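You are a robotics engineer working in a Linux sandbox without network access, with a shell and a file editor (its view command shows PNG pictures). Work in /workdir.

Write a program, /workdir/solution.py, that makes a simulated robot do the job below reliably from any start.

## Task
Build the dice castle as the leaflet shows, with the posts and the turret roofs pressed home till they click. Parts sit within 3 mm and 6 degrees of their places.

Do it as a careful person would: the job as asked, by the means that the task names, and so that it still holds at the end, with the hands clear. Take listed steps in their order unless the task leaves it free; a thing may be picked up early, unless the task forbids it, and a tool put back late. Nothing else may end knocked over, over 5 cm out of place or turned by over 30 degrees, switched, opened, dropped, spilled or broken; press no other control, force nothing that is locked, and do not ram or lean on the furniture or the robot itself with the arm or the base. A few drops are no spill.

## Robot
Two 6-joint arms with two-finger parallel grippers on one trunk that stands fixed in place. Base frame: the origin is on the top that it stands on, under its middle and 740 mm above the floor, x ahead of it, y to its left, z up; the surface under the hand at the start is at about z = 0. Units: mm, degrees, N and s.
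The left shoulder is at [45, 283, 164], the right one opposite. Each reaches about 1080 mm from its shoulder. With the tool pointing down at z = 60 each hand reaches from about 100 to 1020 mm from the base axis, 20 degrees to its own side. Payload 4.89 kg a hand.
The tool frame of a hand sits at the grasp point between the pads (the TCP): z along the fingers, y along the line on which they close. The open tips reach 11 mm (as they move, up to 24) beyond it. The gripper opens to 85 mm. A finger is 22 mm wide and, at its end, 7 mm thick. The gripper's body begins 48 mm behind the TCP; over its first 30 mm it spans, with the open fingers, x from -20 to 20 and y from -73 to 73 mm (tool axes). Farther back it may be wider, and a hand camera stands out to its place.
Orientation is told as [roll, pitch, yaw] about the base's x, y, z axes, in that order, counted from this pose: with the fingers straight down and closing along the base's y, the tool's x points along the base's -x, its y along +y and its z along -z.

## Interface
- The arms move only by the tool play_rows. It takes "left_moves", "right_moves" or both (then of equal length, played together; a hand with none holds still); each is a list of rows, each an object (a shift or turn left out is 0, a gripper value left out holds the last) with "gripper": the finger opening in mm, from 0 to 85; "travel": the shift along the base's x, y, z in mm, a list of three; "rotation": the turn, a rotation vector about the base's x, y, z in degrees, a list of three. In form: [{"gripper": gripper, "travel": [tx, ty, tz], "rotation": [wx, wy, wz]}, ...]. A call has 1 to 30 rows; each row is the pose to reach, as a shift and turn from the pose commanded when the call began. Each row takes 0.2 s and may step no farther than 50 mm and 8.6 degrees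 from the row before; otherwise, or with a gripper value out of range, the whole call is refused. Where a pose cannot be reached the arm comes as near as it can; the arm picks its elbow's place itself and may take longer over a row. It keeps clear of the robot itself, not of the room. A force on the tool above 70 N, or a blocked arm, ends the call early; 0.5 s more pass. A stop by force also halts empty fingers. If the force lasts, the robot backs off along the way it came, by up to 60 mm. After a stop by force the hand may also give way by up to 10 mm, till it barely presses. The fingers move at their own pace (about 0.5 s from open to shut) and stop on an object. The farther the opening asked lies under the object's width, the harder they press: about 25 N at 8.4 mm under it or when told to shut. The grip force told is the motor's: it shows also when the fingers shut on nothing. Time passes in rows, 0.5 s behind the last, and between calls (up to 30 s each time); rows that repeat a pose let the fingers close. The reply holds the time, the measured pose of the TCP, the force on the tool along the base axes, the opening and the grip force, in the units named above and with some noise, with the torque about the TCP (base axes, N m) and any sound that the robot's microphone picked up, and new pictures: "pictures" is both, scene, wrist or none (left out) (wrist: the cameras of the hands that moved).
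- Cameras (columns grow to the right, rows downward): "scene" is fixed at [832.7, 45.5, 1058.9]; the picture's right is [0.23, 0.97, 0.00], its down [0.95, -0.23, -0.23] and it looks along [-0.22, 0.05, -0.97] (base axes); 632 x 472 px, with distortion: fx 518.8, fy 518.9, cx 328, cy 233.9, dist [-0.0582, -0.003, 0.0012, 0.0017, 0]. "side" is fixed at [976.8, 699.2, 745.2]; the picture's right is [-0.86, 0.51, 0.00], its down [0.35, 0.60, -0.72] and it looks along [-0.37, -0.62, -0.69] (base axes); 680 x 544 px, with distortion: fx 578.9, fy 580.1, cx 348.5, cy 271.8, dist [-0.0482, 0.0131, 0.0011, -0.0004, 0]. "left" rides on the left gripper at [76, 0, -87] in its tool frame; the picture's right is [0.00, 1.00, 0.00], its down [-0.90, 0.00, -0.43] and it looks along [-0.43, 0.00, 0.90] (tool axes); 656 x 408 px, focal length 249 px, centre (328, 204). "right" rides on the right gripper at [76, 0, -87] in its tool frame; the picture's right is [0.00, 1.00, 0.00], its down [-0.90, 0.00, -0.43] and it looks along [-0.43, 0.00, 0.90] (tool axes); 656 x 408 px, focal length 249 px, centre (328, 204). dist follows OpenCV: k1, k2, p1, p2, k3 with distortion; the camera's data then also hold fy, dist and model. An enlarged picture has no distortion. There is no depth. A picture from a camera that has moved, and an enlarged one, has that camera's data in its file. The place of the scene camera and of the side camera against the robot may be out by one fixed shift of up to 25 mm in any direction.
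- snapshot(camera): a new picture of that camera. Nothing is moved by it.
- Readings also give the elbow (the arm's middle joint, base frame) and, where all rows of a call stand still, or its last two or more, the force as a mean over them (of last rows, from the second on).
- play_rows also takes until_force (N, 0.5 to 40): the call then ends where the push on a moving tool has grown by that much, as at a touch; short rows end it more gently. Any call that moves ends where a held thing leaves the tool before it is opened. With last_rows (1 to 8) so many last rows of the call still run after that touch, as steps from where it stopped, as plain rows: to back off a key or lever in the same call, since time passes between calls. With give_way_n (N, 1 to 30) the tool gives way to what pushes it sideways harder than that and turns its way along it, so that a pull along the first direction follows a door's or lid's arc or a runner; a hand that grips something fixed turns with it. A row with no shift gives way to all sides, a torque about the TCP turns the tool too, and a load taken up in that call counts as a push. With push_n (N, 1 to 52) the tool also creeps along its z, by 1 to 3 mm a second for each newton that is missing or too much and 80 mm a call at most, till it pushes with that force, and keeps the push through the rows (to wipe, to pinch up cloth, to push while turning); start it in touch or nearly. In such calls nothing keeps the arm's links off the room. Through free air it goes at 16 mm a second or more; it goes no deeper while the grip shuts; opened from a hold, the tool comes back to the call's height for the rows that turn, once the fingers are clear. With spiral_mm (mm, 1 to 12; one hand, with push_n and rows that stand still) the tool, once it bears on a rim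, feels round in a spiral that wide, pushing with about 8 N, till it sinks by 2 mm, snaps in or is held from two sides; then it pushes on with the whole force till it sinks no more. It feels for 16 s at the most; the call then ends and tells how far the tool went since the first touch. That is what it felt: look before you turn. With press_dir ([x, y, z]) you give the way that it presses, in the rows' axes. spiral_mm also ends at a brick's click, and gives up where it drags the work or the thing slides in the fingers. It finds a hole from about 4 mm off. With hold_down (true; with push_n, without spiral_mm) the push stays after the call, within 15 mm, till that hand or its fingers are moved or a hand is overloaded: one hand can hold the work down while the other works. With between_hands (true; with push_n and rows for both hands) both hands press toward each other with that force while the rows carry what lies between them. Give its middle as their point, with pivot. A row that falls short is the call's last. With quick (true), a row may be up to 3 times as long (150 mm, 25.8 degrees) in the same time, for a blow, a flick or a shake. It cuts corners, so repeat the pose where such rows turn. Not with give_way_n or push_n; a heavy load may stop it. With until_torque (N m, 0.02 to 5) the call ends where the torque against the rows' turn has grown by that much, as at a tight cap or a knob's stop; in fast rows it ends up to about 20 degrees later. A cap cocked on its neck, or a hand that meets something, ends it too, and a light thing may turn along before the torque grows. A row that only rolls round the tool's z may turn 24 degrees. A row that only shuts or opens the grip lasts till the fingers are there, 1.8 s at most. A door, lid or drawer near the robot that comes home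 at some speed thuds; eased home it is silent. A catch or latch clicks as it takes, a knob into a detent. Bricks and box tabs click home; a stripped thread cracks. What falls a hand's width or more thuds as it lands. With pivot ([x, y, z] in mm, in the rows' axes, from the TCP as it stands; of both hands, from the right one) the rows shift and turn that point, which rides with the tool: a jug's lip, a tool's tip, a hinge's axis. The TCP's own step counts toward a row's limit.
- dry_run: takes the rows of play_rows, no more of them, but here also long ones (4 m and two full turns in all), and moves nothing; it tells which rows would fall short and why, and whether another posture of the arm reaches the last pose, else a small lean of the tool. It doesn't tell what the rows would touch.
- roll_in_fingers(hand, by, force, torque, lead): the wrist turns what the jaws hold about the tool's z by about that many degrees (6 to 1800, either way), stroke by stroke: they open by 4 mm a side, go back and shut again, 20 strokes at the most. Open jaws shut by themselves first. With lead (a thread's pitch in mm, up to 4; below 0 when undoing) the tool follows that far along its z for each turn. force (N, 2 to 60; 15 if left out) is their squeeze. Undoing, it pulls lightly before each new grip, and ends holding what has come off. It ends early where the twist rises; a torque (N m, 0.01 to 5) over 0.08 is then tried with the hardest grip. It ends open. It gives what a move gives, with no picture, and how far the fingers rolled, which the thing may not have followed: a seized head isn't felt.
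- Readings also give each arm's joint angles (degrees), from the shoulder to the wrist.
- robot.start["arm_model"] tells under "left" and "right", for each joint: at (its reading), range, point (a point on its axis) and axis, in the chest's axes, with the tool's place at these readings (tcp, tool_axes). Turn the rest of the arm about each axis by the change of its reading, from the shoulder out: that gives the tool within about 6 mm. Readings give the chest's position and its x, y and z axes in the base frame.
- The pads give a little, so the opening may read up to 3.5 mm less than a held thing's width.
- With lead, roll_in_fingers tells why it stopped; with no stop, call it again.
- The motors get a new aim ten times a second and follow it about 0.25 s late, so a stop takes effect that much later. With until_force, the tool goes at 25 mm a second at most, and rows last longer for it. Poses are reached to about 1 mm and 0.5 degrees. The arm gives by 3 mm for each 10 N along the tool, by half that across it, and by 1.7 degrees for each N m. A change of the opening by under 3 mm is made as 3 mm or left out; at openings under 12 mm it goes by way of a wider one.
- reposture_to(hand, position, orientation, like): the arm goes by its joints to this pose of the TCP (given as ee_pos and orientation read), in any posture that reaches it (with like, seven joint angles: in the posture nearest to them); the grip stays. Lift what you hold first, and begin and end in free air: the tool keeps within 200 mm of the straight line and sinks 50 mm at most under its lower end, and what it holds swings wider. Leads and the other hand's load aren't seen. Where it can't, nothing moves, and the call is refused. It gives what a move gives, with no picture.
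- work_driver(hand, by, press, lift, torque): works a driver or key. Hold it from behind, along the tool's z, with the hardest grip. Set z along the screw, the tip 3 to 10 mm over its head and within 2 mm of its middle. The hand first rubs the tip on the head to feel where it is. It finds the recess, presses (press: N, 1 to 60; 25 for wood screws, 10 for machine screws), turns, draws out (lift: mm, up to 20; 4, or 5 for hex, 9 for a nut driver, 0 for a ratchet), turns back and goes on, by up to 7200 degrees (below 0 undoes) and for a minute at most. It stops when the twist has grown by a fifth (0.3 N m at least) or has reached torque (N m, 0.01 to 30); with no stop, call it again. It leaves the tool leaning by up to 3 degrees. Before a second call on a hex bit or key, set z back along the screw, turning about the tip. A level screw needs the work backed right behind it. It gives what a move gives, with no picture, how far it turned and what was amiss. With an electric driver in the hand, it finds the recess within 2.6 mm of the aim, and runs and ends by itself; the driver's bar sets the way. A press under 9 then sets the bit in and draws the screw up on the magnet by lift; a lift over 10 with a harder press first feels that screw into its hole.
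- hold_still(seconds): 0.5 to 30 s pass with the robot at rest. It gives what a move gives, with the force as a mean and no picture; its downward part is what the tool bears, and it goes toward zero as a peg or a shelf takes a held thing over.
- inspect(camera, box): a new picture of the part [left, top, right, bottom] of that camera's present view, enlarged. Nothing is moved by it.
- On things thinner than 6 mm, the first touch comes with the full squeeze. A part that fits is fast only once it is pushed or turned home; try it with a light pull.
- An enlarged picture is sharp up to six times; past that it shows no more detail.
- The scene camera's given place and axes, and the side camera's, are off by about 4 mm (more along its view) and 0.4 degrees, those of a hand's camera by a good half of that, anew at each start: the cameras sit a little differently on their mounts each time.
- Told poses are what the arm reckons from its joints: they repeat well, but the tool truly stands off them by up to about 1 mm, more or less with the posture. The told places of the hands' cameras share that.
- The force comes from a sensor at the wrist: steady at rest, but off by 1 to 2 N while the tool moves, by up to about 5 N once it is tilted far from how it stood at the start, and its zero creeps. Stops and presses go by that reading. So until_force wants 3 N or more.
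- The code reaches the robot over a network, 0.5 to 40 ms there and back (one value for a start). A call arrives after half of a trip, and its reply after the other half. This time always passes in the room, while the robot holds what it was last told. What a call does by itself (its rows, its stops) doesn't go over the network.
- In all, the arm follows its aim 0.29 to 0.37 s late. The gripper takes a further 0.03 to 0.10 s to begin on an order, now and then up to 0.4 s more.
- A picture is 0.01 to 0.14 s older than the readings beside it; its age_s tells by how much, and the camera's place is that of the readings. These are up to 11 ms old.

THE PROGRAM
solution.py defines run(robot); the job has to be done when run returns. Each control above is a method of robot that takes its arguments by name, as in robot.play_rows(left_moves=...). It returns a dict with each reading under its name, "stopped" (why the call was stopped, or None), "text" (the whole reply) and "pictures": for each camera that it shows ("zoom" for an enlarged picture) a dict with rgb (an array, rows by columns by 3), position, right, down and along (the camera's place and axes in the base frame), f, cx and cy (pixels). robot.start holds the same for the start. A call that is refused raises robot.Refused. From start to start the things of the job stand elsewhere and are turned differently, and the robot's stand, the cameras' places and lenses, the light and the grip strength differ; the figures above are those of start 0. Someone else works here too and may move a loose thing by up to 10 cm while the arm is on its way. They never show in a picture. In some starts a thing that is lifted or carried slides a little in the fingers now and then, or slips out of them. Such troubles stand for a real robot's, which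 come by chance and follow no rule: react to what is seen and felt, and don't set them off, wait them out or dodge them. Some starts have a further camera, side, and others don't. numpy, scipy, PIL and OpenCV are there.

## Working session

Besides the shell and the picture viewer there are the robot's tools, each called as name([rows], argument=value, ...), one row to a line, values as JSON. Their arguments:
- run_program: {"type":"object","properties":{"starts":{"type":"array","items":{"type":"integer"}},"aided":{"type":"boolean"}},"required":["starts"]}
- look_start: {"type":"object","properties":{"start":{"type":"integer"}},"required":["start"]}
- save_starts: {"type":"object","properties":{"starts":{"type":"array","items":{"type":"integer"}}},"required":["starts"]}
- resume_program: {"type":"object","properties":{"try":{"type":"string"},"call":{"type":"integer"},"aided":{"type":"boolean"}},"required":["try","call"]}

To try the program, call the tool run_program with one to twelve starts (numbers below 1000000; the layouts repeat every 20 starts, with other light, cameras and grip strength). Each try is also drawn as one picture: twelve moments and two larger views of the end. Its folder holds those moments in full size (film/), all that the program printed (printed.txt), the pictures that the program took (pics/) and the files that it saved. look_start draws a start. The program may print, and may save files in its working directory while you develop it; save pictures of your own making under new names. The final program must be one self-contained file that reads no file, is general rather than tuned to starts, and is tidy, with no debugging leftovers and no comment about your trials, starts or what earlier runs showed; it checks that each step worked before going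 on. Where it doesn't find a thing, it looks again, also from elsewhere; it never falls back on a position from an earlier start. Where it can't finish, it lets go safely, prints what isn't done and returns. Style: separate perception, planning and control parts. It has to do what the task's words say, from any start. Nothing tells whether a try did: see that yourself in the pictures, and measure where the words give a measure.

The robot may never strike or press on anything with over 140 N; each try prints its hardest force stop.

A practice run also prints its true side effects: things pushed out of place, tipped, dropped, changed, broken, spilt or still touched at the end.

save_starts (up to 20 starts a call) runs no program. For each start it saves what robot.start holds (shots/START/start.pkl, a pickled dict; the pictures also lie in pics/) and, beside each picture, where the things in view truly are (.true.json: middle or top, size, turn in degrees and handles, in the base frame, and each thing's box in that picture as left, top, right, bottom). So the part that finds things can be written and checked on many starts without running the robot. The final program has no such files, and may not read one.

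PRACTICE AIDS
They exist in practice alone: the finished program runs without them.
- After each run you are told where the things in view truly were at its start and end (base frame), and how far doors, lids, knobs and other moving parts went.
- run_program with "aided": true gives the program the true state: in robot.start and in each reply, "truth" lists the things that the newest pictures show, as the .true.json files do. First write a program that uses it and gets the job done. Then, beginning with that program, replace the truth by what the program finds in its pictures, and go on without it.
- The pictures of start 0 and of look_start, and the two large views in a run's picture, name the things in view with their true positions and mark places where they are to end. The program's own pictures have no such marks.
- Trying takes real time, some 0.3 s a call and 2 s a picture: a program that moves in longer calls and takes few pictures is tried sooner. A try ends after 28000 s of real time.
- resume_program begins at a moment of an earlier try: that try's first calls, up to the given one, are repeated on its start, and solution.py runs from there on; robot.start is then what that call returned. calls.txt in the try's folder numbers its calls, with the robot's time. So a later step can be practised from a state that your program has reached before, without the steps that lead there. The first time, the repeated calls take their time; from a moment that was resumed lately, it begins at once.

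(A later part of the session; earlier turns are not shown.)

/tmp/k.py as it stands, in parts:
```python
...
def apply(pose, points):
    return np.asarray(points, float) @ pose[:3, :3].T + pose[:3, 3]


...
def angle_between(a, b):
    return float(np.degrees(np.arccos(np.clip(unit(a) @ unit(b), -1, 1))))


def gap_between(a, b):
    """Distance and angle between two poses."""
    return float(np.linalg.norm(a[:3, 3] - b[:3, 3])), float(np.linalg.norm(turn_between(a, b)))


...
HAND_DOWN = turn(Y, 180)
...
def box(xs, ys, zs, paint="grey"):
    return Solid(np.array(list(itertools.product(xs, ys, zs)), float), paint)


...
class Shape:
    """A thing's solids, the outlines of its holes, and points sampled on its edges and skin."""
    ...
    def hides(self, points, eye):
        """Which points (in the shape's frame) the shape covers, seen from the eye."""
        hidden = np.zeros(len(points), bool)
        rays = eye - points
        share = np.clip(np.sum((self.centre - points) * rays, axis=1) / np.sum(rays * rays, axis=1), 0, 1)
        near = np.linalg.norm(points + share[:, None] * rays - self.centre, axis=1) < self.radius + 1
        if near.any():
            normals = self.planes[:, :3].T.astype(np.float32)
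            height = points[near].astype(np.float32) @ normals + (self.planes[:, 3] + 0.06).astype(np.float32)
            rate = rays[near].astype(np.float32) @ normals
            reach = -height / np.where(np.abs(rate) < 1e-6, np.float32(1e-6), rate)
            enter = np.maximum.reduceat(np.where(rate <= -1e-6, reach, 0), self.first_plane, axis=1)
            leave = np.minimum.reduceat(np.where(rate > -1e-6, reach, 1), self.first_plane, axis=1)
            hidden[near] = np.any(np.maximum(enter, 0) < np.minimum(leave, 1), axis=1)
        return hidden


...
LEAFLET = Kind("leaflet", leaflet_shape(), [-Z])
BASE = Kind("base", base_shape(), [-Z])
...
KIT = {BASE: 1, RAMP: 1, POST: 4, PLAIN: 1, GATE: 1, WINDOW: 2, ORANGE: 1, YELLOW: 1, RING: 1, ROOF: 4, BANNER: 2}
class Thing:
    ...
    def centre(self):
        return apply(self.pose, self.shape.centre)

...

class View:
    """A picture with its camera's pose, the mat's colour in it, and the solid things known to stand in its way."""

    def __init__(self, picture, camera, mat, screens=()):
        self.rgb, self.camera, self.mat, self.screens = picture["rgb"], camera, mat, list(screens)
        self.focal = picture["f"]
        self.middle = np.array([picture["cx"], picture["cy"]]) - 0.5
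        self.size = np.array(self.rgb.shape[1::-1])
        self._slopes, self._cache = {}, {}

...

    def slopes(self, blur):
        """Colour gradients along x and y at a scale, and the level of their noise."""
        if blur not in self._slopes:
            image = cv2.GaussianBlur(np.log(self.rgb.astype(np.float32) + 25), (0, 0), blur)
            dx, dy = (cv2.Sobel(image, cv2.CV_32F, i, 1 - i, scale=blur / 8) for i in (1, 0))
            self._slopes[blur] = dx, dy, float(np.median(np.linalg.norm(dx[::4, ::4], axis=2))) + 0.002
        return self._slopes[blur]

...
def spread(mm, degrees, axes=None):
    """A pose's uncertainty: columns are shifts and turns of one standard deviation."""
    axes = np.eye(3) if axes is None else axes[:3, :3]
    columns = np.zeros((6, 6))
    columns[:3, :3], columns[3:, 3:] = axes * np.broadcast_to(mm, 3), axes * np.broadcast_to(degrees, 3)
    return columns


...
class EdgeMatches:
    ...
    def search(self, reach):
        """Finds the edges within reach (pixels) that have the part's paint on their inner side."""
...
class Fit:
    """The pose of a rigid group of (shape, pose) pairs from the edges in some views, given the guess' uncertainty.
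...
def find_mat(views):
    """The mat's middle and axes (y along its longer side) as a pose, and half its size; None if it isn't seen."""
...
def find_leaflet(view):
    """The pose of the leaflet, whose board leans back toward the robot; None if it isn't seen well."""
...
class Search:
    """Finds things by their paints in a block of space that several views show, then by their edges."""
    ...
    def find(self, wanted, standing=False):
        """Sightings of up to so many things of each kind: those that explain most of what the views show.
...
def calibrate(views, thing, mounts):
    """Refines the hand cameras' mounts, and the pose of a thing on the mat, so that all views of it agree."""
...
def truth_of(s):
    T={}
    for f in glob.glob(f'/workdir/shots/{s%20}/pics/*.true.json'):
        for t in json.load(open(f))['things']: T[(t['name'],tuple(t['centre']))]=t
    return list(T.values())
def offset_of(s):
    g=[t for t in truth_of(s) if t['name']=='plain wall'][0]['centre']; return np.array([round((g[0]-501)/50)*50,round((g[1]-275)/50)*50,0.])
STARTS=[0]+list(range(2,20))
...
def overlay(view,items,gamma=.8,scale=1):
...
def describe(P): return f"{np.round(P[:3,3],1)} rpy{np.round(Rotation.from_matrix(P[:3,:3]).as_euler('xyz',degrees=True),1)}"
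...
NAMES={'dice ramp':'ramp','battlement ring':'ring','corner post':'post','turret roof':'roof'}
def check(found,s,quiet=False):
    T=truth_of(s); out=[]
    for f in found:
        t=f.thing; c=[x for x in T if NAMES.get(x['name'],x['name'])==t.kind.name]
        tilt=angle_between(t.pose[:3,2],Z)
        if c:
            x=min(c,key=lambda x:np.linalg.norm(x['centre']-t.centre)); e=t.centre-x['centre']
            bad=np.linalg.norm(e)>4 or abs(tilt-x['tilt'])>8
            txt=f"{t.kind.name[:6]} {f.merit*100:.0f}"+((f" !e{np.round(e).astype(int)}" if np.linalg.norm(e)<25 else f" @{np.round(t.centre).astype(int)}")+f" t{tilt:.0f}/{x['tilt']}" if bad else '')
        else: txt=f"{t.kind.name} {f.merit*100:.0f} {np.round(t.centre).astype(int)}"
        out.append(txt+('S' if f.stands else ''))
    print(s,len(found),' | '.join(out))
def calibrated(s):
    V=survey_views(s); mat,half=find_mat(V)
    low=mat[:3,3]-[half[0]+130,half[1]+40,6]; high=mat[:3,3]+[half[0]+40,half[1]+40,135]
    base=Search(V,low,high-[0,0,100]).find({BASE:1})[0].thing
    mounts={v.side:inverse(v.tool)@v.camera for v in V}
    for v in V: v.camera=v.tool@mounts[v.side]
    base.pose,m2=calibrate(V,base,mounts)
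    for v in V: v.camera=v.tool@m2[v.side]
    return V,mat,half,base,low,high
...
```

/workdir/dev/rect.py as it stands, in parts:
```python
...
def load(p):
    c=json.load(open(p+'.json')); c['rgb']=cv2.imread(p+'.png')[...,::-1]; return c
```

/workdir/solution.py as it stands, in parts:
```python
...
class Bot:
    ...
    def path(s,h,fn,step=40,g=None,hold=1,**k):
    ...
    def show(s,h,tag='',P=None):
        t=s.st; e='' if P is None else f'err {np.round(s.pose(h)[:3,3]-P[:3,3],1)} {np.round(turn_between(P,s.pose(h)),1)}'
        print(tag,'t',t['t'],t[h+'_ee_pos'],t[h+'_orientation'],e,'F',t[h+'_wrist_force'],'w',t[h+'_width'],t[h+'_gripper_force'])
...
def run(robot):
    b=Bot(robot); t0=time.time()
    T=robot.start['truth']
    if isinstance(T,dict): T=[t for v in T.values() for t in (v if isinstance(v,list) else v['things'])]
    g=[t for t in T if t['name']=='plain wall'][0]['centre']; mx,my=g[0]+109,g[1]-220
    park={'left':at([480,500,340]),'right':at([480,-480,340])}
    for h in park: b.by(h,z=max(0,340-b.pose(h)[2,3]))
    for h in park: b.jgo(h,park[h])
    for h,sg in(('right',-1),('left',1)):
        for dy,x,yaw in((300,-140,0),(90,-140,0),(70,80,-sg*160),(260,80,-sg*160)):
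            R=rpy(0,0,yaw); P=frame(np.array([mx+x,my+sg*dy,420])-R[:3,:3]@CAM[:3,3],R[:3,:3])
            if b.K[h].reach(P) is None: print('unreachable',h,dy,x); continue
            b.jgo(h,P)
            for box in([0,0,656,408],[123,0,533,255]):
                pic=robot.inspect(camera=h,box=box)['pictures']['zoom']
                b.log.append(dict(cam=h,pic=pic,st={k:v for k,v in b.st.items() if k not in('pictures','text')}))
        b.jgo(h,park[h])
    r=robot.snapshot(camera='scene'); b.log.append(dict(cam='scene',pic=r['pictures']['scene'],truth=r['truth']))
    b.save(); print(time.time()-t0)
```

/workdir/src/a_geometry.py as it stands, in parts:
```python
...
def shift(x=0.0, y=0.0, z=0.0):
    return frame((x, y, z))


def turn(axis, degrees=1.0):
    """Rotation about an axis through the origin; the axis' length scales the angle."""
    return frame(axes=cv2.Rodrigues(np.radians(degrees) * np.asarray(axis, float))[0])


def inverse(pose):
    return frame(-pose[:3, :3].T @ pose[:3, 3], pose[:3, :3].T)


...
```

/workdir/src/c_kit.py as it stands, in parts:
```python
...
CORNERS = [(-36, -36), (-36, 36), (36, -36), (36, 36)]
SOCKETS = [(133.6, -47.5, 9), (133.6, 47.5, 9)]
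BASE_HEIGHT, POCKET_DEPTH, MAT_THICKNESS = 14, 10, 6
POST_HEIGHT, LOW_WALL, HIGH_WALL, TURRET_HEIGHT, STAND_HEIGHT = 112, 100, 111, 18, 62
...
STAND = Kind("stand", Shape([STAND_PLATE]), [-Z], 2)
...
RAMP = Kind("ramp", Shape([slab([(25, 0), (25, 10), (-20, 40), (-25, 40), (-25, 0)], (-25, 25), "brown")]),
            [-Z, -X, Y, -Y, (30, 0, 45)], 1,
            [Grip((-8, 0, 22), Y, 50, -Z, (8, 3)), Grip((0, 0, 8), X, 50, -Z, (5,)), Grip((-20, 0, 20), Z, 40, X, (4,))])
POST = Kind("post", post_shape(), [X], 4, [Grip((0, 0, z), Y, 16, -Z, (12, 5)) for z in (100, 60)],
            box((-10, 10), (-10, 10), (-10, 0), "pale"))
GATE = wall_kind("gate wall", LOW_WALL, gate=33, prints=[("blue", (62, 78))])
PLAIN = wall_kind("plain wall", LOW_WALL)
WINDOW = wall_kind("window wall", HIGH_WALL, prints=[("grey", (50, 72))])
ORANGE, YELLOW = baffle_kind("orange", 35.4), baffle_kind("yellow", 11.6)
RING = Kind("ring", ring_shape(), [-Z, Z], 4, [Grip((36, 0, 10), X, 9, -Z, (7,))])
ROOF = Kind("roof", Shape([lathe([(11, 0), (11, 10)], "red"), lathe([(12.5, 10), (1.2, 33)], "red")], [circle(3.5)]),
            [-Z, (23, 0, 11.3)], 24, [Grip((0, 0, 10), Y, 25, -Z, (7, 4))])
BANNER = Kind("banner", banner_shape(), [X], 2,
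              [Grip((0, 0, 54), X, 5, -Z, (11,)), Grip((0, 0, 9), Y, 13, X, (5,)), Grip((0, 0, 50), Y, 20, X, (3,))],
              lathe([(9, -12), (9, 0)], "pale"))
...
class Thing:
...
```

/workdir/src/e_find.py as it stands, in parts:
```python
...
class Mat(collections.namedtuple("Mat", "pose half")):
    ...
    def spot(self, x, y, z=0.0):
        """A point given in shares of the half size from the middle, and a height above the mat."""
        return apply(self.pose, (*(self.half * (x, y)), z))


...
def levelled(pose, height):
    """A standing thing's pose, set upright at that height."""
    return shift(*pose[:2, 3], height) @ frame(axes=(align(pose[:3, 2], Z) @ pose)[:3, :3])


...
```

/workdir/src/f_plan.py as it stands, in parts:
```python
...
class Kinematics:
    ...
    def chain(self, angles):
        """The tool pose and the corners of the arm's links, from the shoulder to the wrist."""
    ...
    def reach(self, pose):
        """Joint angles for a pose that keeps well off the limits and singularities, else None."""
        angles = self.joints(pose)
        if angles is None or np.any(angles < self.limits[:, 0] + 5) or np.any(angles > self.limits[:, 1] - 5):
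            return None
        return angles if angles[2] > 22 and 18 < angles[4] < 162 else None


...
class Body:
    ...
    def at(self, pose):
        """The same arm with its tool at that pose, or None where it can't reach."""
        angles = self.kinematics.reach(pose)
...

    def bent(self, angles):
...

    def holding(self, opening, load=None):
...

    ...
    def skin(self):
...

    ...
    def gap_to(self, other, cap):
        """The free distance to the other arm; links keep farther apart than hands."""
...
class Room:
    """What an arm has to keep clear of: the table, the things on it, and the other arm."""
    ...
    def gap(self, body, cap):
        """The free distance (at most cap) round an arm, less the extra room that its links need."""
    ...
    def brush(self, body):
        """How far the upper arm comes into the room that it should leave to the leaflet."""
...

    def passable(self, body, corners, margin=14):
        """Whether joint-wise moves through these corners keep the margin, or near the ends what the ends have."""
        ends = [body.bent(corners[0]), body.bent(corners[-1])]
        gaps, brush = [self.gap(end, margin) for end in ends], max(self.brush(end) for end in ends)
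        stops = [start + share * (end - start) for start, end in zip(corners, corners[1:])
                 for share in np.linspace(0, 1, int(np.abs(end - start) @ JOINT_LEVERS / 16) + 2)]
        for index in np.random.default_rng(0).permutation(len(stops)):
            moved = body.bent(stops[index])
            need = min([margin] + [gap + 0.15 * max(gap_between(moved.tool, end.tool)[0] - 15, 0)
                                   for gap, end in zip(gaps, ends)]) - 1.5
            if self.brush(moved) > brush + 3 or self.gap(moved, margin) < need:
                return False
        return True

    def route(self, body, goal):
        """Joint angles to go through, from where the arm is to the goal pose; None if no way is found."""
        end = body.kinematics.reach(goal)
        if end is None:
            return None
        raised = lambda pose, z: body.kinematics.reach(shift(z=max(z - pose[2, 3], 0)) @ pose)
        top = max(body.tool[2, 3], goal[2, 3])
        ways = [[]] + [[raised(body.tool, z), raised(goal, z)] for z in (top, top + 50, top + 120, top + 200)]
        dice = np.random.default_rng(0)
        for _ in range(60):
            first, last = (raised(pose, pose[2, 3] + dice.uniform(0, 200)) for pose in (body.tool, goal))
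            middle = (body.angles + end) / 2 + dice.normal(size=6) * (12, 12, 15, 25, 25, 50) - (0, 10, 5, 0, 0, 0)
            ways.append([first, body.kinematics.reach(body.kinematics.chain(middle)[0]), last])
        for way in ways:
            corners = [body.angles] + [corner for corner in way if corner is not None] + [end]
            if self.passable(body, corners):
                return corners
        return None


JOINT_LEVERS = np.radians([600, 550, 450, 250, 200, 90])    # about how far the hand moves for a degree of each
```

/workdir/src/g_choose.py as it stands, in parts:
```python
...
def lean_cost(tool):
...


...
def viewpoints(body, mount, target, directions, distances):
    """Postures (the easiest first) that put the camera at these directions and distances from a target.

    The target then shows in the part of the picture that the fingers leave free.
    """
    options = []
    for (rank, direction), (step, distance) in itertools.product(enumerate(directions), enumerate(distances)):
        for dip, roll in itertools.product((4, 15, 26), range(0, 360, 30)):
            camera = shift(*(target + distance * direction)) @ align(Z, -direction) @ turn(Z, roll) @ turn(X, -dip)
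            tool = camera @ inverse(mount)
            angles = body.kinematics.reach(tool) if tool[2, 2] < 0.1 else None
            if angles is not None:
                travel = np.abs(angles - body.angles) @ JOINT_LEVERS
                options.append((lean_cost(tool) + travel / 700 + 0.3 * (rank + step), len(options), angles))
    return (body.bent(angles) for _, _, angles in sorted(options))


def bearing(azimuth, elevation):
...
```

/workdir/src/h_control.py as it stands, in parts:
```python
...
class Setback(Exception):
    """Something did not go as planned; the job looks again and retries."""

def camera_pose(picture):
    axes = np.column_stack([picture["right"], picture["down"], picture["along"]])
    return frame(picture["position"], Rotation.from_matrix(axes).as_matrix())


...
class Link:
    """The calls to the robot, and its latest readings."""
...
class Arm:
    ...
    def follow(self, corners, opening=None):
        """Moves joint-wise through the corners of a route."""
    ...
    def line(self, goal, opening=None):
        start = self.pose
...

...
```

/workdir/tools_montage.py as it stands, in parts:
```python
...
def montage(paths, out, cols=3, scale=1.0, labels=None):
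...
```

View /workdir/start0/pics/000_scene.png

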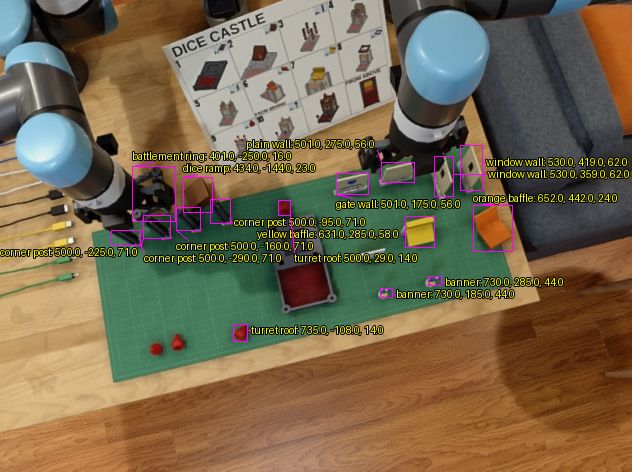

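```bash
cd /workdir; cat >> src/c_kit.py <<'EOF'


# A part's seat in the base's frame, how far it slides down from its first contact, and whether it clicks home.
Step = collections.namedtuple("Step", "kind seat travel clicks", defaults=(False,))
STEPS = [
    Step(RAMP, shift(z=-POCKET_DEPTH), POCKET_DEPTH),
    *(Step(POST, shift(x, y), 10, True) for x, y in CORNERS),
    Step(PLAIN, shift(-36), 120), Step(GATE, shift(36), 120),
    *(Step(WINDOW, shift(y=y) @ turn(Z, 90), 120) for y in (-36, 36)),
    Step(ORANGE, shift(36, 0, LOW_WALL) @ turn(Z, 180), 74), Step(YELLOW, shift(-36, 0, LOW_WALL), 50),
    Step(RING, shift(z=POST_HEIGHT), 8),
    *(Step(ROOF, shift(x, y, POST_HEIGHT + TURRET_HEIGHT), 7, True) for x, y in CORNERS),
    *(Step(BANNER, shift(*socket), 12) for socket in SOCKETS),
]
EOF
cat > src/i_job.py <<'EOF'


# ======================================================================================
# The job: moving both arms about, and keeping track of the things
# ======================================================================================

class Scene:
    """What is known to be on the table."""

    def __init__(self, mat, leaflet):
        self.mat, self.leaflet = mat, leaflet
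        self.castle, self.loose, self.holders = [], [], []      # the castle's first thing is its base
        self.unknown = []                                       # space that may hold things not yet found

    def things(self, *without):
        return [thing for thing in self.castle + self.loose + self.holders if thing not in without]

    def room(self, other=None, without=()):
        return Room(self.mat, self.leaflet, self.things(*without) + self.unknown, other)

    def seat(self, step):
        return self.castle[0].pose @ step.seat

    def move_castle(self, pose):
        motion = levelled(pose, MAT_THICKNESS + BASE_HEIGHT) @ inverse(self.castle[0].pose)
        for thing in self.castle:
            thing.pose = motion @ thing.pose

    def add(self, sighting):
        thing = sighting.thing
        if thing.kind is STAND:
            self.holders.append(thing)
        else:
            self.loose.append(thing)
            if sighting.stands:
                self.holders.append(Thing(STAND, thing.pose, thing.kind.holder))

    def bounds(self):
        """The corners of the space in which the kit may lie."""
        corners = [self.mat.spot(x, y) for x in (-1, 1) for y in (-1, 1)]
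        return np.min(corners, axis=0) - (140, 60, MAT_THICKNESS), np.max(corners, axis=0) + (50, 60, 135)

    def unknown_space(self, low, high):
        return Thing(STAND, np.eye(4), Shape([box(*zip(low, high))], skin_step=12))


class Crew:
    """Both arms; the one that is idle makes way for the one that works."""

    def __init__(self, link):
        self.link, self.scene = link, None
        self.arms = {side: Arm(link, side) for side in ("left", "right")}

    def other(self, arm):
        return self.arms["right" if arm.side == "left" else "left"]

    def nearest_first(self, point):
        return sorted(self.arms.values(), key=lambda arm: np.linalg.norm(point - arm.body.centres[0]))

    def travel(self, arm, goal, opening=None, onward=(), alone=False):
        """Takes an arm to a pose; onward are the poses that it will go on to. Alone, the other arm stays put."""
        body = arm.body.holding(max(opening or 0, arm.body.opening), arm.load)
        corners = self.scene.room(self.other(arm).body if alone else None).route(body, goal)
        if corners is None:
            raise Setback(f"no free way for the {arm.side} arm")
        if not alone:
            swept = [body.bent(angles) for angles in between(corners, 50)] + list(filter(None, map(body.at, onward)))
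            if not keeps_off(self.other(arm).body, swept, 30):
                self.park(self.other(arm), swept)
        arm.follow(corners, opening)

    def park(self, arm, swept=()):
        """Takes an arm up and to its own side, clear of the given postures of the other."""
        room = self.scene.room(self.other(arm).body)
        for body in parking_places(arm.body, room):
            if keeps_off(body, swept, 30) and (corners := room.route(arm.body, body.tool)):
                return arm.follow(corners)
        raise Setback(f"the {arm.side} arm can't make way")

    def aim(self, arm, points, directions, distances, beside=(), without=()):
        """Brings an arm's camera to see the points, from the first direction that allows it; tells if one did.

        With beside (postures of the other arm), that arm stays where it is.
        """
        room, target = self.scene.room(), (points.min(axis=0) + points.max(axis=0)) / 2
        screens = self.scene.things(*without) + [screen for body in beside[:1] for screen in body.screens()]
        screens += [self.scene.leaflet] if self.scene.leaflet else []
        ways_tried = 0
        for body in viewpoints(arm.body, arm.mount, target, directions, distances):
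            if room.brush(body) > 0 or room.gap(body, 20) < 20 or not keeps_off(body, beside, 20):
                continue
            if np.mean(covered(points, (body.tool @ arm.mount)[:3, 3], screens)) > 0.4:
                continue
            try:
                self.travel(arm, body.tool, alone=bool(beside))
                return True
            except NoWay:
                ways_tried += 1
                if ways_tried == 4:
                    break
        return False

    def look(self, arm, points):
        screens = self.other(arm).body.screens() + ([self.scene.leaflet] if self.scene.leaflet else [])
        return arm.look(points, screens)

    def look_round(self, points, azimuths, distance, elevation=60, without=(), arms=None):
        """Views of some points from several sides."""
        views = []
        for azimuth in azimuths:
            directions = [bearing(azimuth + aside, elevation + up) for up in (0, 12) for aside in (0, 25, -25)]
            for arm in arms or self.nearest_first(points.mean(axis=0)):
                if self.aim(arm, points, directions, (distance, 1.2 * distance), without=without):
                    views.append(self.look(arm, points))
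                    break
        return views

    def fixed_view(self, picture):
        return fixed_view(picture, [screen for arm in self.arms.values() for screen in arm.body.screens()])
EOF
sed -n 1,60p runs/006_start10/calls.txt | cut -c1-200 | head -20; python3 - <<'EOF'
import pickle
st=pickle.load(open('/workdir/shots/0/start.pkl','rb'))
print(st.keys()); print({k:(v if k!='rgb' else v.shape) for k,v in st['pictures']['scene'].items()})
L=pickle.load(open('/workdir/runs/006_start10/log.pkl','rb'))
print(L[0].keys(), L[0]['st'].keys())
EOF
```

```text
1 1.5 s play_rows
2 3.3 s play_rows
3 5.7 s play_rows
4 8.2 s play_rows
5 9.2 s play_rows
6 10.8 s play_rows
7 12.4 s play_rows
8 15.1 s play_rows
9 16.9 s play_rows
10 23.3 s play_rows
11 23.3 s inspect
12 26.8 s play_rows
13 26.8 s inspect
14 30.2 s play_rows
15 30.2 s inspect
16 36.7 s play_rows
17 38.5 s play_rows
18 41.1 s play_rows
19 42.1 s play_rows
20 43.8 s play_rows
dict_keys(['stopped', 'text', 't', 'left_ee_pos', 'left_orientation', 'left_wrist_force', 'left_ft_torque', 'left_width', 'left_gripper_force', 'left_joint angles', 'left_elbow', 'right_ee_pos', 'right_orientation', 'right_wrist_force', 'right_ft_torque', 'right_width', 'right_gripper_force', 'right_joint angles', 'right_elbow', 'chest position', 'chest axes', 'pictures', 'arm_model'])
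{'position': array([ 832.7,   45.5, 1058.9]), 'right': array([0.2338, 0.9723, 0.    ]), 'down': array([ 0.9473, -0.2278, -0.2254]), 'along': array([-0.2191,  0.0527, -0.9743]), 'f': 518.8, 'cx': 328.0, 'cy': 233.9, 'fy': 518.9, 'dist': array([-0.0582, -0.003 ,  0.0012,  0.0017,  0.    ]), 'model': 'radial', 'age_s': 0.075, 'rgb': (472, 632, 3)}
dict_keys(['tag', 'cam', 'pic', 'st']) dict_keys(['stopped', 't', 'left_ee_pos', 'left_orientation', 'left_wrist_force', 'left_ft_torque', 'left_width', 'left_gripper_force', 'left_joint angles', 'left_elbow', 'right_ee_pos', 'right_orientation', 'right_wrist_force', 'right_ft_torque', 'right_width', 'right_gripper_force', 'right_joint angles', 'right_elbow', "left joints allow a turn about the tool's z of", 'chest position', 'chest axes', 'truth'])
```

```bash
cd /workdir; python3 - <<'EOF'
import re
p='src/f_plan.py'; s=open(p).read()
old=s[s.index("        stops = [start + share"):s.index("        for index in np.random")]
s=s.replace(old,"        stops = between(corners, 16)\n")
old=s[s.index("    def route(self"):]
new='''    def route(self, body, goal):
        """Joint angles to go through, from where the arm is to the goal pose; None if no way is found.

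        Long ways lead over the top of everything, since things may have been moved since they were seen.
        """
        end = body.at(goal)
        if end is None:
            return None
        raised = lambda body, z: body.kinematics.reach(shift(z=max(z - body.skin[:, 2].min(), 0)) @ body.tool)
        ways = [[raised(body, z), raised(end, z)] for z in (165, 205, 270, 340)]
        is_short = np.hypot(*(goal - body.tool)[:2, 3]) < 40 and gap_between(goal, body.tool)[1] < 20
        ways.insert(0 if is_short else len(ways), [])
        dice = np.random.default_rng(0)
        for _ in range(60):
            middle = (body.angles + end.angles) / 2 + dice.normal((0, -10, -5, 0, 0, 0), (12, 12, 15, 25, 25, 50))
            ways.append([raised(body, dice.uniform(150, 330)), body.kinematics.reach(body.kinematics.chain(middle)[0]),
                         raised(end, dice.uniform(150, 330))])
        for way in ways:
            corners = [body.angles] + [corner for corner in way if corner is not None] + [end.angles]
            if self.passable(body, corners):
                return corners
        return None


JOINT_LEVERS = np.radians([600, 550, 450, 250, 200, 90])    # about how far the hand moves for a degree of each


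def stride(start, end):
    """Roughly how far the hand and the links move between two sets of joint angles."""
    return float(np.abs(end - start) @ JOINT_LEVERS)


def between(corners, step):
    """Joint angles along a route, about a step apart."""
    return [start + share * (end - start) for start, end in zip(corners, corners[1:])
            for share in np.linspace(0, 1, int(stride(start, end) / step) + 2)]


def keeps_off(body, others, gap):
    return all(body.gap_to(other, gap) >= gap for other in others)


def parking_places(body, room):
    """Free postures high over an arm's own end of the mat, the nearest first."""
    side = np.sign(body.centres[0, 1])
    places = [body.at(shift(*room.mat.spot(x, side * y, z)) @ HAND_DOWN)
              for x, y, z in itertools.product((-0.8, 0, 0.8), (0.55, 0.8, 1.05, 1.3), (270, 350))]
    places = sorted(filter(None, places), key=lambda place: stride(body.angles, place.angles))
    return (place for place in places if room.brush(place) == 0 and room.gap(place, 30) >= 30)
'''
s=s.replace(old,new); open(p,'w').write(s)

p='src/g_choose.py'; s=open(p).read()
s=s.replace('''                travel = np.abs(angles - body.angles) @ JOINT_LEVERS
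                options.append((lean_cost(tool) + travel / 700 + 0.3 * (rank + step), len(options), angles))''','''                cost = lean_cost(tool) + stride(body.angles, angles) / 700 + 0.3 * (rank + step) + abs(dip - 15) / 40
                options.append((cost, len(options), angles))''')
open(p,'w').write(s)

p='src/d_fit.py'; s=open(p).read()
old=s[s.index("        hidden = np.zeros(len(points), bool)\n        for shape, pose in [*self"):s.index("    def slopes")]
s=s.replace(old,"        return covered(points, self.camera[:3, 3], [*self.screens, *others])\n\n")
s=s.replace('''class View:
''','''def covered(points, eye, screens):
    """Which points some (shape, pose) pairs hide from the eye."""
    hidden = np.zeros(len(points), bool)
    for shape, pose in screens:
        back = inverse(pose)
        hidden[~hidden] = shape.hides(apply(back, points[~hidden]), apply(back, eye))
    return hidden


class View:
''')
open(p,'w').write(s)

p='src/h_control.py'; s=open(p).read()
s=s.replace('''def camera_pose(''','''class NoWay(Setback):
    """An arm can't get to where it is wanted."""


def camera_pose(''')
open(p,'w').write(s)
p='src/i_job.py'; s=open(p).read()
s=s.replace('raise Setback(f"no free way','raise NoWay(f"no free way').replace('raise Setback(f"the {arm.side} arm can\'t make','raise NoWay(f"the {arm.side} arm can\'t make')
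open(p,'w').write(s)
EOF
cat > src/j_survey.py <<'EOF'


# ======================================================================================
# The job: looking for the things
# ======================================================================================

def patch(centre, half, height):
    """Points that span a block of space standing on the mat."""
    return np.array(list(itertools.product((-half, 0, half), (-half, 0, half), (0, height)))) + (*centre[:2], MAT_THICKNESS)


class Surveyor:
    """Takes the cameras about and fills in the scene from what they show."""

    def __init__(self, crew):
        self.crew = crew

    def first_survey(self):
        """Finds the mat, the leaflet, the base and the parts, and calibrates the hand cameras on the base."""
        crew = self.crew
        overview = self._overview()
        scene = crew.scene
        scene.unknown = [scene.unknown_space(*scene.bounds())]
        views = []
        for azimuths in ((180, 90, 0, 270), (45, 135, 225, 315)):
            views += self._sweep(azimuths)
            scene.mat = find_mat(views) or scene.mat
            if found := Search(views, *scene.bounds()).find({BASE: 1}):
                break
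        else:
            raise Setback("the base isn't seen")
        base = found[0].thing
        views += [view for arm in crew.arms.values() for view in crew.look_round(
            apply(base.pose, base.shape.vertices), (45, 315) if arm.side == "left" else (135, 225), 300, 65, arms=[arm])]
        self._calibrate(views, base)
        scene.castle = [base]
        self._place_leaflet(overview)
        self._collect(Search(views, *scene.bounds(), scene.castle), {**KIT, BASE: 0, STAND: 2}, standing=True)
        scene.unknown = []
        self.views = views

    def _overview(self):
        """Finds the mat and the leaflet in the room's camera, with the arms farther aside if need be."""
        crew = self.crew
        pictures = crew.link.readings["pictures"]
        for attempt in range(3):
            views = {name: crew.fixed_view(pictures[name]) for name in ("scene", "side") if name in pictures}
            mat, leaflet = find_mat(views.values()), find_leaflet(views["scene"])
            if mat and (leaflet is not None or attempt == 2):
                crew.scene = Scene(mat, None if leaflet is None else Thing(LEAFLET, leaflet))
                return views["scene"]
            for arm in crew.arms.values():
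                arm.line(shift(0, 60 * np.sign(arm.pose[1, 3]), 40) @ arm.pose)
            pictures = crew.link.call("snapshot", camera="scene")["pictures"]
        raise Setback("the mat isn't seen")

    def _sweep(self, azimuths):
        """Views of both halves of the mat."""
        mat, crew = self.crew.scene.mat, self.crew
        views = []
        for side, sign in (("left", 1), ("right", -1)):
            points = patch(mat.spot(-0.2, 0.52 * sign), 0.55 * mat.half[1], 100)
            views += crew.look_round(points, [sign * azimuth for azimuth in azimuths], 380, arms=[crew.arms[side]])
        return views

    def _calibrate(self, views, base):
        base.pose, mounts = calibrate(views, base, {side: arm.mount for side, arm in self.crew.arms.items()})
        base.pose = levelled(base.pose, MAT_THICKNESS + BASE_HEIGHT)
        for side, arm in self.crew.arms.items():
            arm.mount = mounts[side]
        for view in views:
            view.camera = view.tool @ mounts[view.side]

    def _place_leaflet(self, overview):
        """The room's camera stands off its told place; the base tells by how much, and so where the leaflet is."""
        scene = self.crew.scene
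        fit = Fit(scene.castle, spread(15, 0.1), [overview])
        if scene.leaflet and fit.support > 0.5:
            overview.camera = inverse(fit.motion) @ overview.camera
            fit = Fit([(LEAFLET.shape, inverse(fit.motion) @ scene.leaflet.pose)],
                      spread((8, 8, 6), (0.3, 0.3, 1.5)), [overview])
            if fit.support > 0.6:
                scene.leaflet.pose = fit.pose

    def _collect(self, search, wanted, standing=False):
        found = search.find({kind: count for kind, count in wanted.items() if count}, standing)
        for sighting in found:
            self.crew.scene.add(sighting)
        return [sighting.thing for sighting in found]
EOF
cat > dev/hooks.py <<'EOF'

import pickle, time, sys, os, json
sys.path.insert(0,'/workdir')
_T0=time.time()
_LOG=open('log.txt','a')
def log(*a):
    print(f"[{time.time()-_T0:5.0f}]",*a,file=_LOG,flush=True)
_NAMED={}
for _n,_v in list(globals().items()):
    if isinstance(_v,Kind):
        _NAMED[_n]=_v; _NAMED[_n+'.shape']=_v.shape
        if _v.holder: _NAMED[_n+'.holder']=_v.holder; _NAMED[_n+'.standing']=_v.rests[-1][1]
_IDS={id(v):k for k,v in _NAMED.items()}
_CLASSES={n:v for n,v in list(globals().items()) if isinstance(v,type) and v.__module__==Thing.__module__}
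class _P(pickle.Pickler):
    def persistent_id(self,o):
        if isinstance(o,type) and _CLASSES.get(o.__name__) is o: return 'class:'+o.__name__
        if type(o).__name__=='Link': return 'link'
        return _IDS.get(id(o))
    def reducer_override(self,o):
        if type(o) is View:
            return object.__new__,(View,),{**o.__dict__,'_slopes':{},'_cache':{}}
        if type(o) is Shape:
            return object.__new__,(Shape,),{k:v for k,v in o.__dict__.items() if k not in('edges','skin')}
        return NotImplemented
class _U(pickle.Unpickler):
    link=None
    def persistent_load(self,k):
        if k=='link': return self.link
        return _CLASSES[k[6:]] if k.startswith('class:') else _NAMED[k]
def dump(o,p):
    with open(p,'wb') as f: _P(f).dump(o)
def load(p,link=None):
    u=_U(open(p,'rb')); u.link=link; return u.load()
EOF
cat > dev/r1.py <<'EOF'

def run(robot):
    link=Link(robot); crew=Crew(link); s=Surveyor(crew)
    oc=Link.call
    def call(self,name,**a):
        r=oc(self,name,**a); log(name,[k for k in a],len(a.get('left_moves',a.get('right_moves',[]))),r.get('t'),r.get('stopped'),[k for k in r if 'reach' in k]); return r
    Link.call=call
    ocal=Surveyor._calibrate
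    def cal(self,views,base):
        dump((crew,views,base),'raw.pkl'); ocal(self,views,base)
    Surveyor._calibrate=cal
    s.first_survey()
    dump((crew,s.views),'survey.pkl')
    print(len(s.views),'views',len(crew.scene.loose),'loose',round(link.readings['t']),'s')
EOF
cat > dev/mk.sh <<'EOF'
cd /workdir; cat src/*.py dev/hooks.py "$@" > solution.py; python3 -m py_compile solution.py && rm -rf __pycache__
EOF
cat > dev/build.sh <<'EOF'
cd /workdir; (cat src/*.py; sed "s#open('log.txt','a')#sys.stdout#" dev/hooks.py; cat dev/data.py dev/dbg2.py) > /tmp/k.py
EOF
python3 - <<'EOF'
p='/workdir/dev/dbg2.py'; s=open(p).read()
s=s[:s.index("def calibrated")]
s+='''
class FakeRobot:
    """Kinematic stand-in: rows are reached exactly; pictures are blank."""
    class Refused(Exception): pass
    def __init__(self,s):
        self.start=pickle.load(open(f'/workdir/shots/{s}/start.pkl','rb')); self.st=dict(self.start); self.n=0; self.t=0
    def pose(self,h): return at(self.st[h+'_ee_pos'],*self.st[h+'_orientation'])
    def play_rows(self,left_moves=None,right_moves=None,**o):
        self.st=dict(self.st); self.n+=1
        for h,rows in(('left',left_moves),('right',right_moves)):
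            if not rows: continue
            assert len(rows)<=30
            P0=P=self.pose(h)
            for r in rows:
                Q=turn(r['rotation'])@P0; Q[:3,3]=P0[:3,3]+r['travel']
                mm,dg=gap_between(P,Q); assert mm<=50 and dg<=8.6,(mm,dg); P=Q
                if 'gripper' in r: self.st[h+'_width']=r['gripper']
            self.t+=.5+.2*len(rows)
            self.st[h+'_ee_pos']=P[:3,3]; self.st[h+'_orientation']=Rotation.from_matrix((P@HAND_DOWN)[:3,:3]).as_euler('xyz',degrees=True)
        self.st['t']=self.t; self.st['stopped']=None
        return self.st
    def inspect(self,camera,box): return {'pictures':{'zoom':self.start['pictures'][camera]}}
'''
open(p,'w').write(s)
EOF
sh dev/build.sh; cat > /tmp/t1.py <<'EOF'
exec(open('/tmp/k.py').read())
for s in STARTS:
    t=time.time(); r=FakeRobot(s); crew=Crew(Link(r)); S=Surveyor(crew); S._overview(); sc=crew.scene
    sc.unknown=[sc.unknown_space(*sc.bounds())]
    t1=time.time()
    V=S._sweep((180,90,0,270))
    print(s,np.round(sc.mat.pose[:2,3]-offset_of(s)[:2]),np.round(sc.mat.half),len(V),r.n,round(r.t),'%.1f %.1f'%(t1-t,time.time()-t1), [int(np.degrees(np.arctan2(*(v.camera[:3,3]-sc.mat.spot(-.2,.52 if v.side=='left' else -.52))[1::-1]))) for v in V])
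EOF
python3 /tmp/t1.py
```

```text
0 [631.  33.] [156. 414.] 8 10 27 0.6 1.2 [-179, 115, 24, -65, 180, -89, -24, 90]
2 [612.  28.] [158. 418.] 8 10 27 0.6 1.1 [-180, 114, 24, -90, -180, -90, -24, 89]
3 [609.  29.] [163. 424.] 8 10 28 0.6 1.2 [180, 115, 0, -90, 179, -90, 0, 89]
4 [607.  33.] [159. 417.] 8 10 27 0.6 1.1 [180, 114, 25, -65, -180, -89, -24, 90]
5 [619.  63.] [157. 420.] 8 11 35 0.6 1.2 [-180, 89, 25, -65, 180, -89, 0, 89]
6 [612.  50.] [158. 418.] 8 10 27 0.5 1.2 [180, 114, 25, -64, 180, -89, -24, 89]
7 [618.  47.] [157. 421.] 8 10 28 0.6 1.2 [-179, 115, 24, -90, -180, -90, 0, 90]
8 [631.  46.] [159. 421.] 8 10 28 0.6 1.2 [180, 115, 0, -90, 180, -90, 0, 89]
9 [632.  29.] [158. 418.] 8 10 27 0.6 1.2 [180, 115, 0, -90, 180, -90, 0, 90]
10 [634.  29.] [162. 423.] 8 10 28 0.7 1.2 [-179, 114, 0, -89, 179, -89, 0, 90]
11 [619.  22.] [159. 416.] 8 10 27 0.5 1.2 [180, 115, 25, -64, -179, -90, -24, 90]
12 [608.  26.] [158. 417.] 8 10 28 0.6 1.2 [180, 115, 0, -89, 180, -90, 0, 89]
13 [636.  45.] [157. 414.] 8 10 26 0.7 1.2 [180, 114, 24, -64, 180, -89, -24, 90]
14 [618.  52.] [157. 415.] 8 11 34 0.7 1.2 [180, 114, 24, -64, -180, -90, 0, 90]
15 [618.  20.] [158. 422.] 8 11 34 0.7 1.3 [-180, 114, 24, -65, -180, -90, -24, 90]
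16 [632.  39.] [158. 414.] 8 10 27 0.8 1.2 [179, 115, 24, -64, -180, -90, -24, 90]
17 [613.  21.] [159. 417.] 8 10 27 0.7 1.2 [-179, 115, 25, -65, -179, -90, -25, 90]
18 [619.  18.] [159. 417.] 8 11 33 0.6 1.2 [180, 114, 24, -64, 180, -89, 0, 89]
19 [606.  40.] [158. 416.] 8 10 28 0.7 1.2 [180, 114, 0, -90, 179, -89, 0, 90]
```

```bash
cd /workdir; sh dev/mk.sh dev/r1.py
```

```text
(no output)
```

run_program(starts=[0,5,11,13], aided=true)

```text
start 0: the program ran to its end; ended at 61 s after 30 calls; force stops 0; side effects: none; picture: runs/008_start0/film.png
truly, at the start (base frame, mm): dice ramp middle [434.0, -144.0, 23.0], turned 9.0 degrees; battlement ring middle [401.0, -250.0, 16.0], turned 13.0 degrees; gate wall middle [501.0, 175.0, 56.0], turned 90.0 degrees; plain wall middle [501.0, 275.0, 56.0], turned 90.0 degrees; window wall middle [530.0, 359.0, 62.0], turned -180.0 degrees; window wall middle [530.0, 419.0, 62.0], turned -180.0 degrees; orange baffle middle [652.0, 442.0, 24.0], turned 105.0 degrees; yellow baffle middle [631.0, 285.0, 58.0], turned 90.0 degrees; banner middle [730.0, 185.0, 44.0], turned 90.0 degrees; banner middle [730.0, 285.0, 44.0], turned 90.0 degrees; corner post middle [500.0, -95.0, 71.0], turned 90.0 degrees; corner post middle [500.0, -160.0, 71.0], turned 90.0 degrees; corner post middle [500.0, -225.0, 71.0], turned 90.0 degrees; corner post middle [500.0, -290.0, 71.0], turned 90.0 degrees; turret roof middle [500.0, 29.0, 14.0], turned 161.0 degrees; turret roof middle [735.0, -108.0, 14.0], turned 115.0 degrees
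truly, at the end (base frame, mm): dice ramp middle [434.0, -144.0, 23.0], turned 9.0 degrees; battlement ring middle [401.0, -250.0, 16.0], turned 13.0 degrees; gate wall middle [501.0, 175.0, 56.0], turned 90.0 degrees; plain wall middle [501.0, 275.0, 56.0], turned 90.0 degrees; window wall middle [530.0, 359.0, 62.0], turned -180.0 degrees; window wall middle [530.0, 419.0, 62.0], turned -180.0 degrees; orange baffle middle [652.0, 442.0, 24.0], turned 105.0 degrees; yellow baffle middle [631.0, 285.0, 58.0], turned 90.0 degrees; banner middle [730.0, 185.0, 44.0], turned 90.0 degrees; banner middle [730.0, 285.0, 44.0], turned 90.0 degrees; corner post middle [500.0, -95.0, 71.0], turned 90.0 degrees; corner post middle [500.0, -160.0, 71.0], turned 90.0 degrees; corner post middle [500.0, -225.0, 71.0], turned 90.0 degrees; corner post middle [500.0, -290.0, 71.0], turned 90.0 degrees; turret roof middle [500.0, 29.0, 14.0], turned 161.0 degrees; turret roof middle [735.0, -108.0, 14.0], turned 115.0 degrees
12 views 18 loose 61 s

start 5: the program ran to its end; ended at 66 s after 30 calls; force stops 0; side effects: none; picture: runs/008_start5/film.png
truly, at the start (base frame, mm): dice ramp middle [615.0, -265.0, 26.0], turned 90.0 degrees; battlement ring middle [591.0, -165.0, 19.0], turned 17.0 degrees; gate wall middle [501.0, 175.0, 56.0], turned 90.0 degrees; plain wall middle [501.0, 275.0, 56.0], turned 90.0 degrees; window wall middle [530.0, 359.0, 62.0], turned -180.0 degrees; window wall middle [530.0, 419.0, 62.0], turned -180.0 degrees; orange baffle middle [634.0, 175.0, 46.0], turned 90.0 degrees; yellow baffle middle [631.0, 285.0, 58.0], turned 90.0 degrees; banner middle [730.0, 185.0, 44.0], turned 90.0 degrees; banner middle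 [730.0, 285.0, 44.0], turned 90.0 degrees; corner post middle [500.0, -95.0, 71.0], turned 90.0 degrees; corner post middle [500.0, -160.0, 71.0], turned 90.0 degrees; corner post middle [500.0, -225.0, 71.0], turned 90.0 degrees; corner post middle [500.0, -290.0, 71.0], turned 90.0 degrees; turret roof middle [708.0, -66.0, 14.0], turned -6.0 degrees; turret roof middle [410.0, -171.0, 8.0], turned -36.0 degrees
truly, at the end (base frame, mm): dice ramp middle [615.0, -265.0, 26.0], turned 90.0 degrees; battlement ring middle [591.0, -165.0, 19.0], turned 17.0 degrees; gate wall middle [501.0, 175.0, 56.0], turned 90.0 degrees; plain wall middle [501.0, 275.0, 56.0], turned 90.0 degrees; window wall middle [530.0, 359.0, 62.0], turned -180.0 degrees; window wall middle [530.0, 419.0, 62.0], turned -180.0 degrees; orange baffle middle [634.0, 175.0, 46.0], turned 90.0 degrees; yellow baffle middle [631.0, 285.0, 58.0], turned 90.0 degrees; banner middle [730.0, 185.0, 44.0], turned 90.0 degrees; banner middle [730.0, 285.0, 44.0], turned 90.0 degrees; corner post middle [500.0, -95.0, 71.0], turned 90.0 degrees; corner post middle [500.0, -160.0, 71.0], turned 90.0 degrees; corner post middle [500.0, -225.0, 71.0], turned 90.0 degrees; corner post middle [500.0, -290.0, 71.0], turned 90.0 degrees; turret roof middle [708.0, -66.0, 14.0], turned -6.0 degrees; turret roof middle [410.0, -171.0, 8.0], turned -36.0 degrees
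12 views 18 loose 66 s

start 11: the program ran to its end; ended at 64 s after 31 calls; force stops 0; side effects: none; picture: runs/008_start11/film.png
truly, at the start (base frame, mm): dice ramp middle [397.0, -250.0, 20.0], turned 152.0 degrees; battlement ring middle [626.0, -164.0, 19.0], turned -149.0 degrees; gate wall middle [501.0, 175.0, 56.0], turned 90.0 degrees; plain wall middle [501.0, 275.0, 56.0], turned 90.0 degrees; window wall middle [530.0, 359.0, 62.0], turned -180.0 degrees; window wall middle [530.0, 419.0, 62.0], turned -180.0 degrees; orange baffle middle [674.0, 414.0, 24.0], turned 92.0 degrees; yellow baffle middle [631.0, 285.0, 58.0], turned 90.0 degrees; banner middle [730.0, 185.0, 44.0], turned 90.0 degrees; banner middle [730.0, 285.0, 44.0], turned 90.0 degrees; corner post middle [500.0, -95.0, 71.0], turned 90.0 degrees; corner post middle [500.0, -160.0, 71.0], turned 90.0 degrees; corner post middle [500.0, -225.0, 71.0], turned 90.0 degrees; corner post middle [500.0, -290.0, 71.0], turned 90.0 degrees; turret roof middle [468.0, -49.0, 14.0], turned 139.0 degrees; turret roof middle [419.0, -126.0, 8.0], turned 21.0 degrees
truly, at the end (base frame, mm): dice ramp middle [397.0, -250.0, 20.0], turned 152.0 degrees; battlement ring middle [626.0, -164.0, 19.0], turned -149.0 degrees; gate wall middle [501.0, 175.0, 56.0], turned 90.0 degrees; plain wall middle [501.0, 275.0, 56.0], turned 90.0 degrees; window wall middle [530.0, 359.0, 62.0], turned -180.0 degrees; window wall middle [530.0, 419.0, 62.0], turned -180.0 degrees; orange baffle middle [674.0, 414.0, 24.0], turned 92.0 degrees; yellow baffle middle [631.0, 285.0, 58.0], turned 90.0 degrees; banner middle [730.0, 185.0, 44.0], turned 90.0 degrees; banner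 middle [730.0, 285.0, 44.0], turned 90.0 degrees; corner post middle [500.0, -95.0, 71.0], turned 90.0 degrees; corner post middle [500.0, -160.0, 71.0], turned 90.0 degrees; corner post middle [500.0, -225.0, 71.0], turned 90.0 degrees; corner post middle [500.0, -290.0, 71.0], turned 90.0 degrees; turret roof middle [468.0, -49.0, 14.0], turned 139.0 degrees; turret roof middle [419.0, -126.0, 8.0], turned 21.0 degrees
12 views 18 loose 64 s

start 13: the program ran to its end; ended at 63 s after 31 calls; force stops 0; side effects: none; picture: runs/008_start13/film.png
truly, at the start (base frame, mm): dice ramp middle [408.0, -223.0, 20.0], turned 158.0 degrees; battlement ring middle [603.0, -147.0, 19.0], turned 112.0 degrees; gate wall middle [501.0, 175.0, 56.0], turned 90.0 degrees; plain wall middle [501.0, 275.0, 56.0], turned 90.0 degrees; window wall middle [530.0, 359.0, 62.0], turned -180.0 degrees; window wall middle [530.0, 419.0, 62.0], turned -180.0 degrees; orange baffle middle [739.0, 369.0, 24.0], turned 29.0 degrees; yellow baffle middle [631.0, 285.0, 58.0], turned 90.0 degrees; banner middle [730.0, 185.0, 44.0], turned 90.0 degrees; banner middle [730.0, 285.0, 44.0], turned 90.0 degrees; corner post middle [500.0, -95.0, 71.0], turned 90.0 degrees; corner post middle [500.0, -160.0, 71.0], turned 90.0 degrees; corner post middle [500.0, -225.0, 71.0], turned 90.0 degrees; corner post middle [500.0, -290.0, 71.0], turned 90.0 degrees; turret roof middle [659.0, -251.0, 14.0], turned -157.0 degrees; turret roof middle [506.0, 8.0, 14.0], turned 87.0 degrees
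truly, at the end (base frame, mm): dice ramp middle [408.0, -223.0, 20.0], turned 158.0 degrees; battlement ring middle [603.0, -147.0, 19.0], turned 112.0 degrees; gate wall middle [501.0, 175.0, 56.0], turned 90.0 degrees; plain wall middle [501.0, 275.0, 56.0], turned 90.0 degrees; window wall middle [530.0, 359.0, 62.0], turned -180.0 degrees; window wall middle [530.0, 419.0, 62.0], turned -180.0 degrees; orange baffle middle [739.0, 369.0, 24.0], turned 29.0 degrees; yellow baffle middle [631.0, 285.0, 58.0], turned 90.0 degrees; banner middle [730.0, 185.0, 44.0], turned 90.0 degrees; banner middle [730.0, 285.0, 44.0], turned 90.0 degrees; corner post middle [500.0, -95.0, 71.0], turned 90.0 degrees; corner post middle [500.0, -160.0, 71.0], turned 90.0 degrees; corner post middle [500.0, -225.0, 71.0], turned 90.0 degrees; corner post middle [500.0, -290.0, 71.0], turned 90.0 degrees; turret roof middle [659.0, -251.0, 14.0], turned -157.0 degrees; turret roof middle [506.0, 8.0, 14.0], turned 87.0 degrees
12 views 17 loose 63 s
```

```bash
cd /workdir; tail -3 runs/008_start0/log.txt; python3 - <<'EOF'
p='/workdir/dev/dbg2.py'; s=open(p).read()
a=s.index("def check("); b=s.index("class FakeRobot")
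s=s[:a]+'''def check(things,s):
    """Only what is wrong or missing."""
    T=truth_of(s); out=[]; cnt=collections.Counter(t.kind.name for t in things); errs=[]
    for x in T:
        name=NAMES.get(x['name'],x['name']); c=[t for t in things if t.kind.name==name]
        if not c: out.append('MISSING '+name); continue
        t=min(c,key=lambda t:np.linalg.norm(x['centre']-t.centre)); e=t.centre-x['centre']; tilt=angle_between(t.pose[:3,2],Z)
        errs.append(np.linalg.norm(e))
        if np.linalg.norm(e)>3.5 or abs(tilt-x['tilt'])>6: out.append(f"{name} e{np.round(e).astype(int)} t{tilt:.0f}/{x['tilt']}")
    out+=[f'{k.name} x{cnt[k.name]}' for k,n in KIT.items() if k is not BASE and cnt[k.name]!=n]
    print(s,len(things),'med %.1f'%np.median(errs),' | '.join(out))
'''+s[b:]
open(p,'w').write(s)
EOF
sh dev/build.sh; cat > /tmp/t2.py <<'EOF'
exec(open('/tmp/k.py').read())
LF=pickle.load(open('/workdir/dev/leaflets.pkl','rb'))
for s in (0,5,11,13):
    crew,V=load(f'/workdir/runs/008_start{s}/survey.pkl'); sc=crew.scene
    check(sc.loose,s); print('   base',describe(sc.castle[0].pose),'mat',np.round(sc.mat.pose[:2,3]),np.round(sc.mat.half),'leaflet',describe(sc.leaflet.pose),describe(LF[s]) if isinstance(LF[s],np.ndarray) and LF[s].shape==(4,4) else LF[s], len(sc.holders))
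    if s==13: montage([overlay(v,sc.things()) for v in V],'m1.png',3,.75)
EOF
python3 /tmp/t2.py
```

```text
[   34] inspect ['camera', 'box'] 0 None None []
[   36] play_rows ['right_moves'] 18 61.2 None []
[   37] inspect ['camera', 'box'] 0 None None []
0 18 med 1.0 ring e[ 2  0 -7] t178/3
   base [582.7  35.3  20. ] rpy[-0.  -0.  -0.1] mat [615.  36.] [160. 420.] leaflet [356.1 122.   17.9] rpy[ 0.1 -0.1 10.4] [368.2 117.7   0. ] rpy[-0.   0.  10.4] 12
5 18 med 0.9 ramp e[-1  0  0] t79/0
   base [582.6  35.   20. ] rpy[-0. -0. -0.] mat [614.  34.] [158. 416.] leaflet [373.4 -53.1  11.3] rpy[ 0.1 -0.  10.3] [371.8 -37.8   0. ] rpy[ 0.  0. 10.] 12
11 18 med 1.6 ramp e[ -5   0 -13] t141/0 | post e[ 1 -1 -3] t1/0 | post e[ 0  0 -5] t1/0
   base [583.1  34.3  20. ] rpy[ 0. -0. -0.] mat [616.  33.] [159. 417.] leaflet [367.7 115.4   9.7] rpy[-0.1  0.   3. ] [367.6 102.4   0. ] rpy[-0. -0.  3.] 12
13 17 med 1.2 MISSING gate wall | gate wall x0
   base [583.   34.8  20. ] rpy[ 0.   0.  -0.1] mat [616.  34.] [162. 422.] leaflet [374.9  75.9  13.7] rpy[-0.1  0.  11.8] [388.3  86.3   0. ] rpy[-0.   0.  11.7] 11
```

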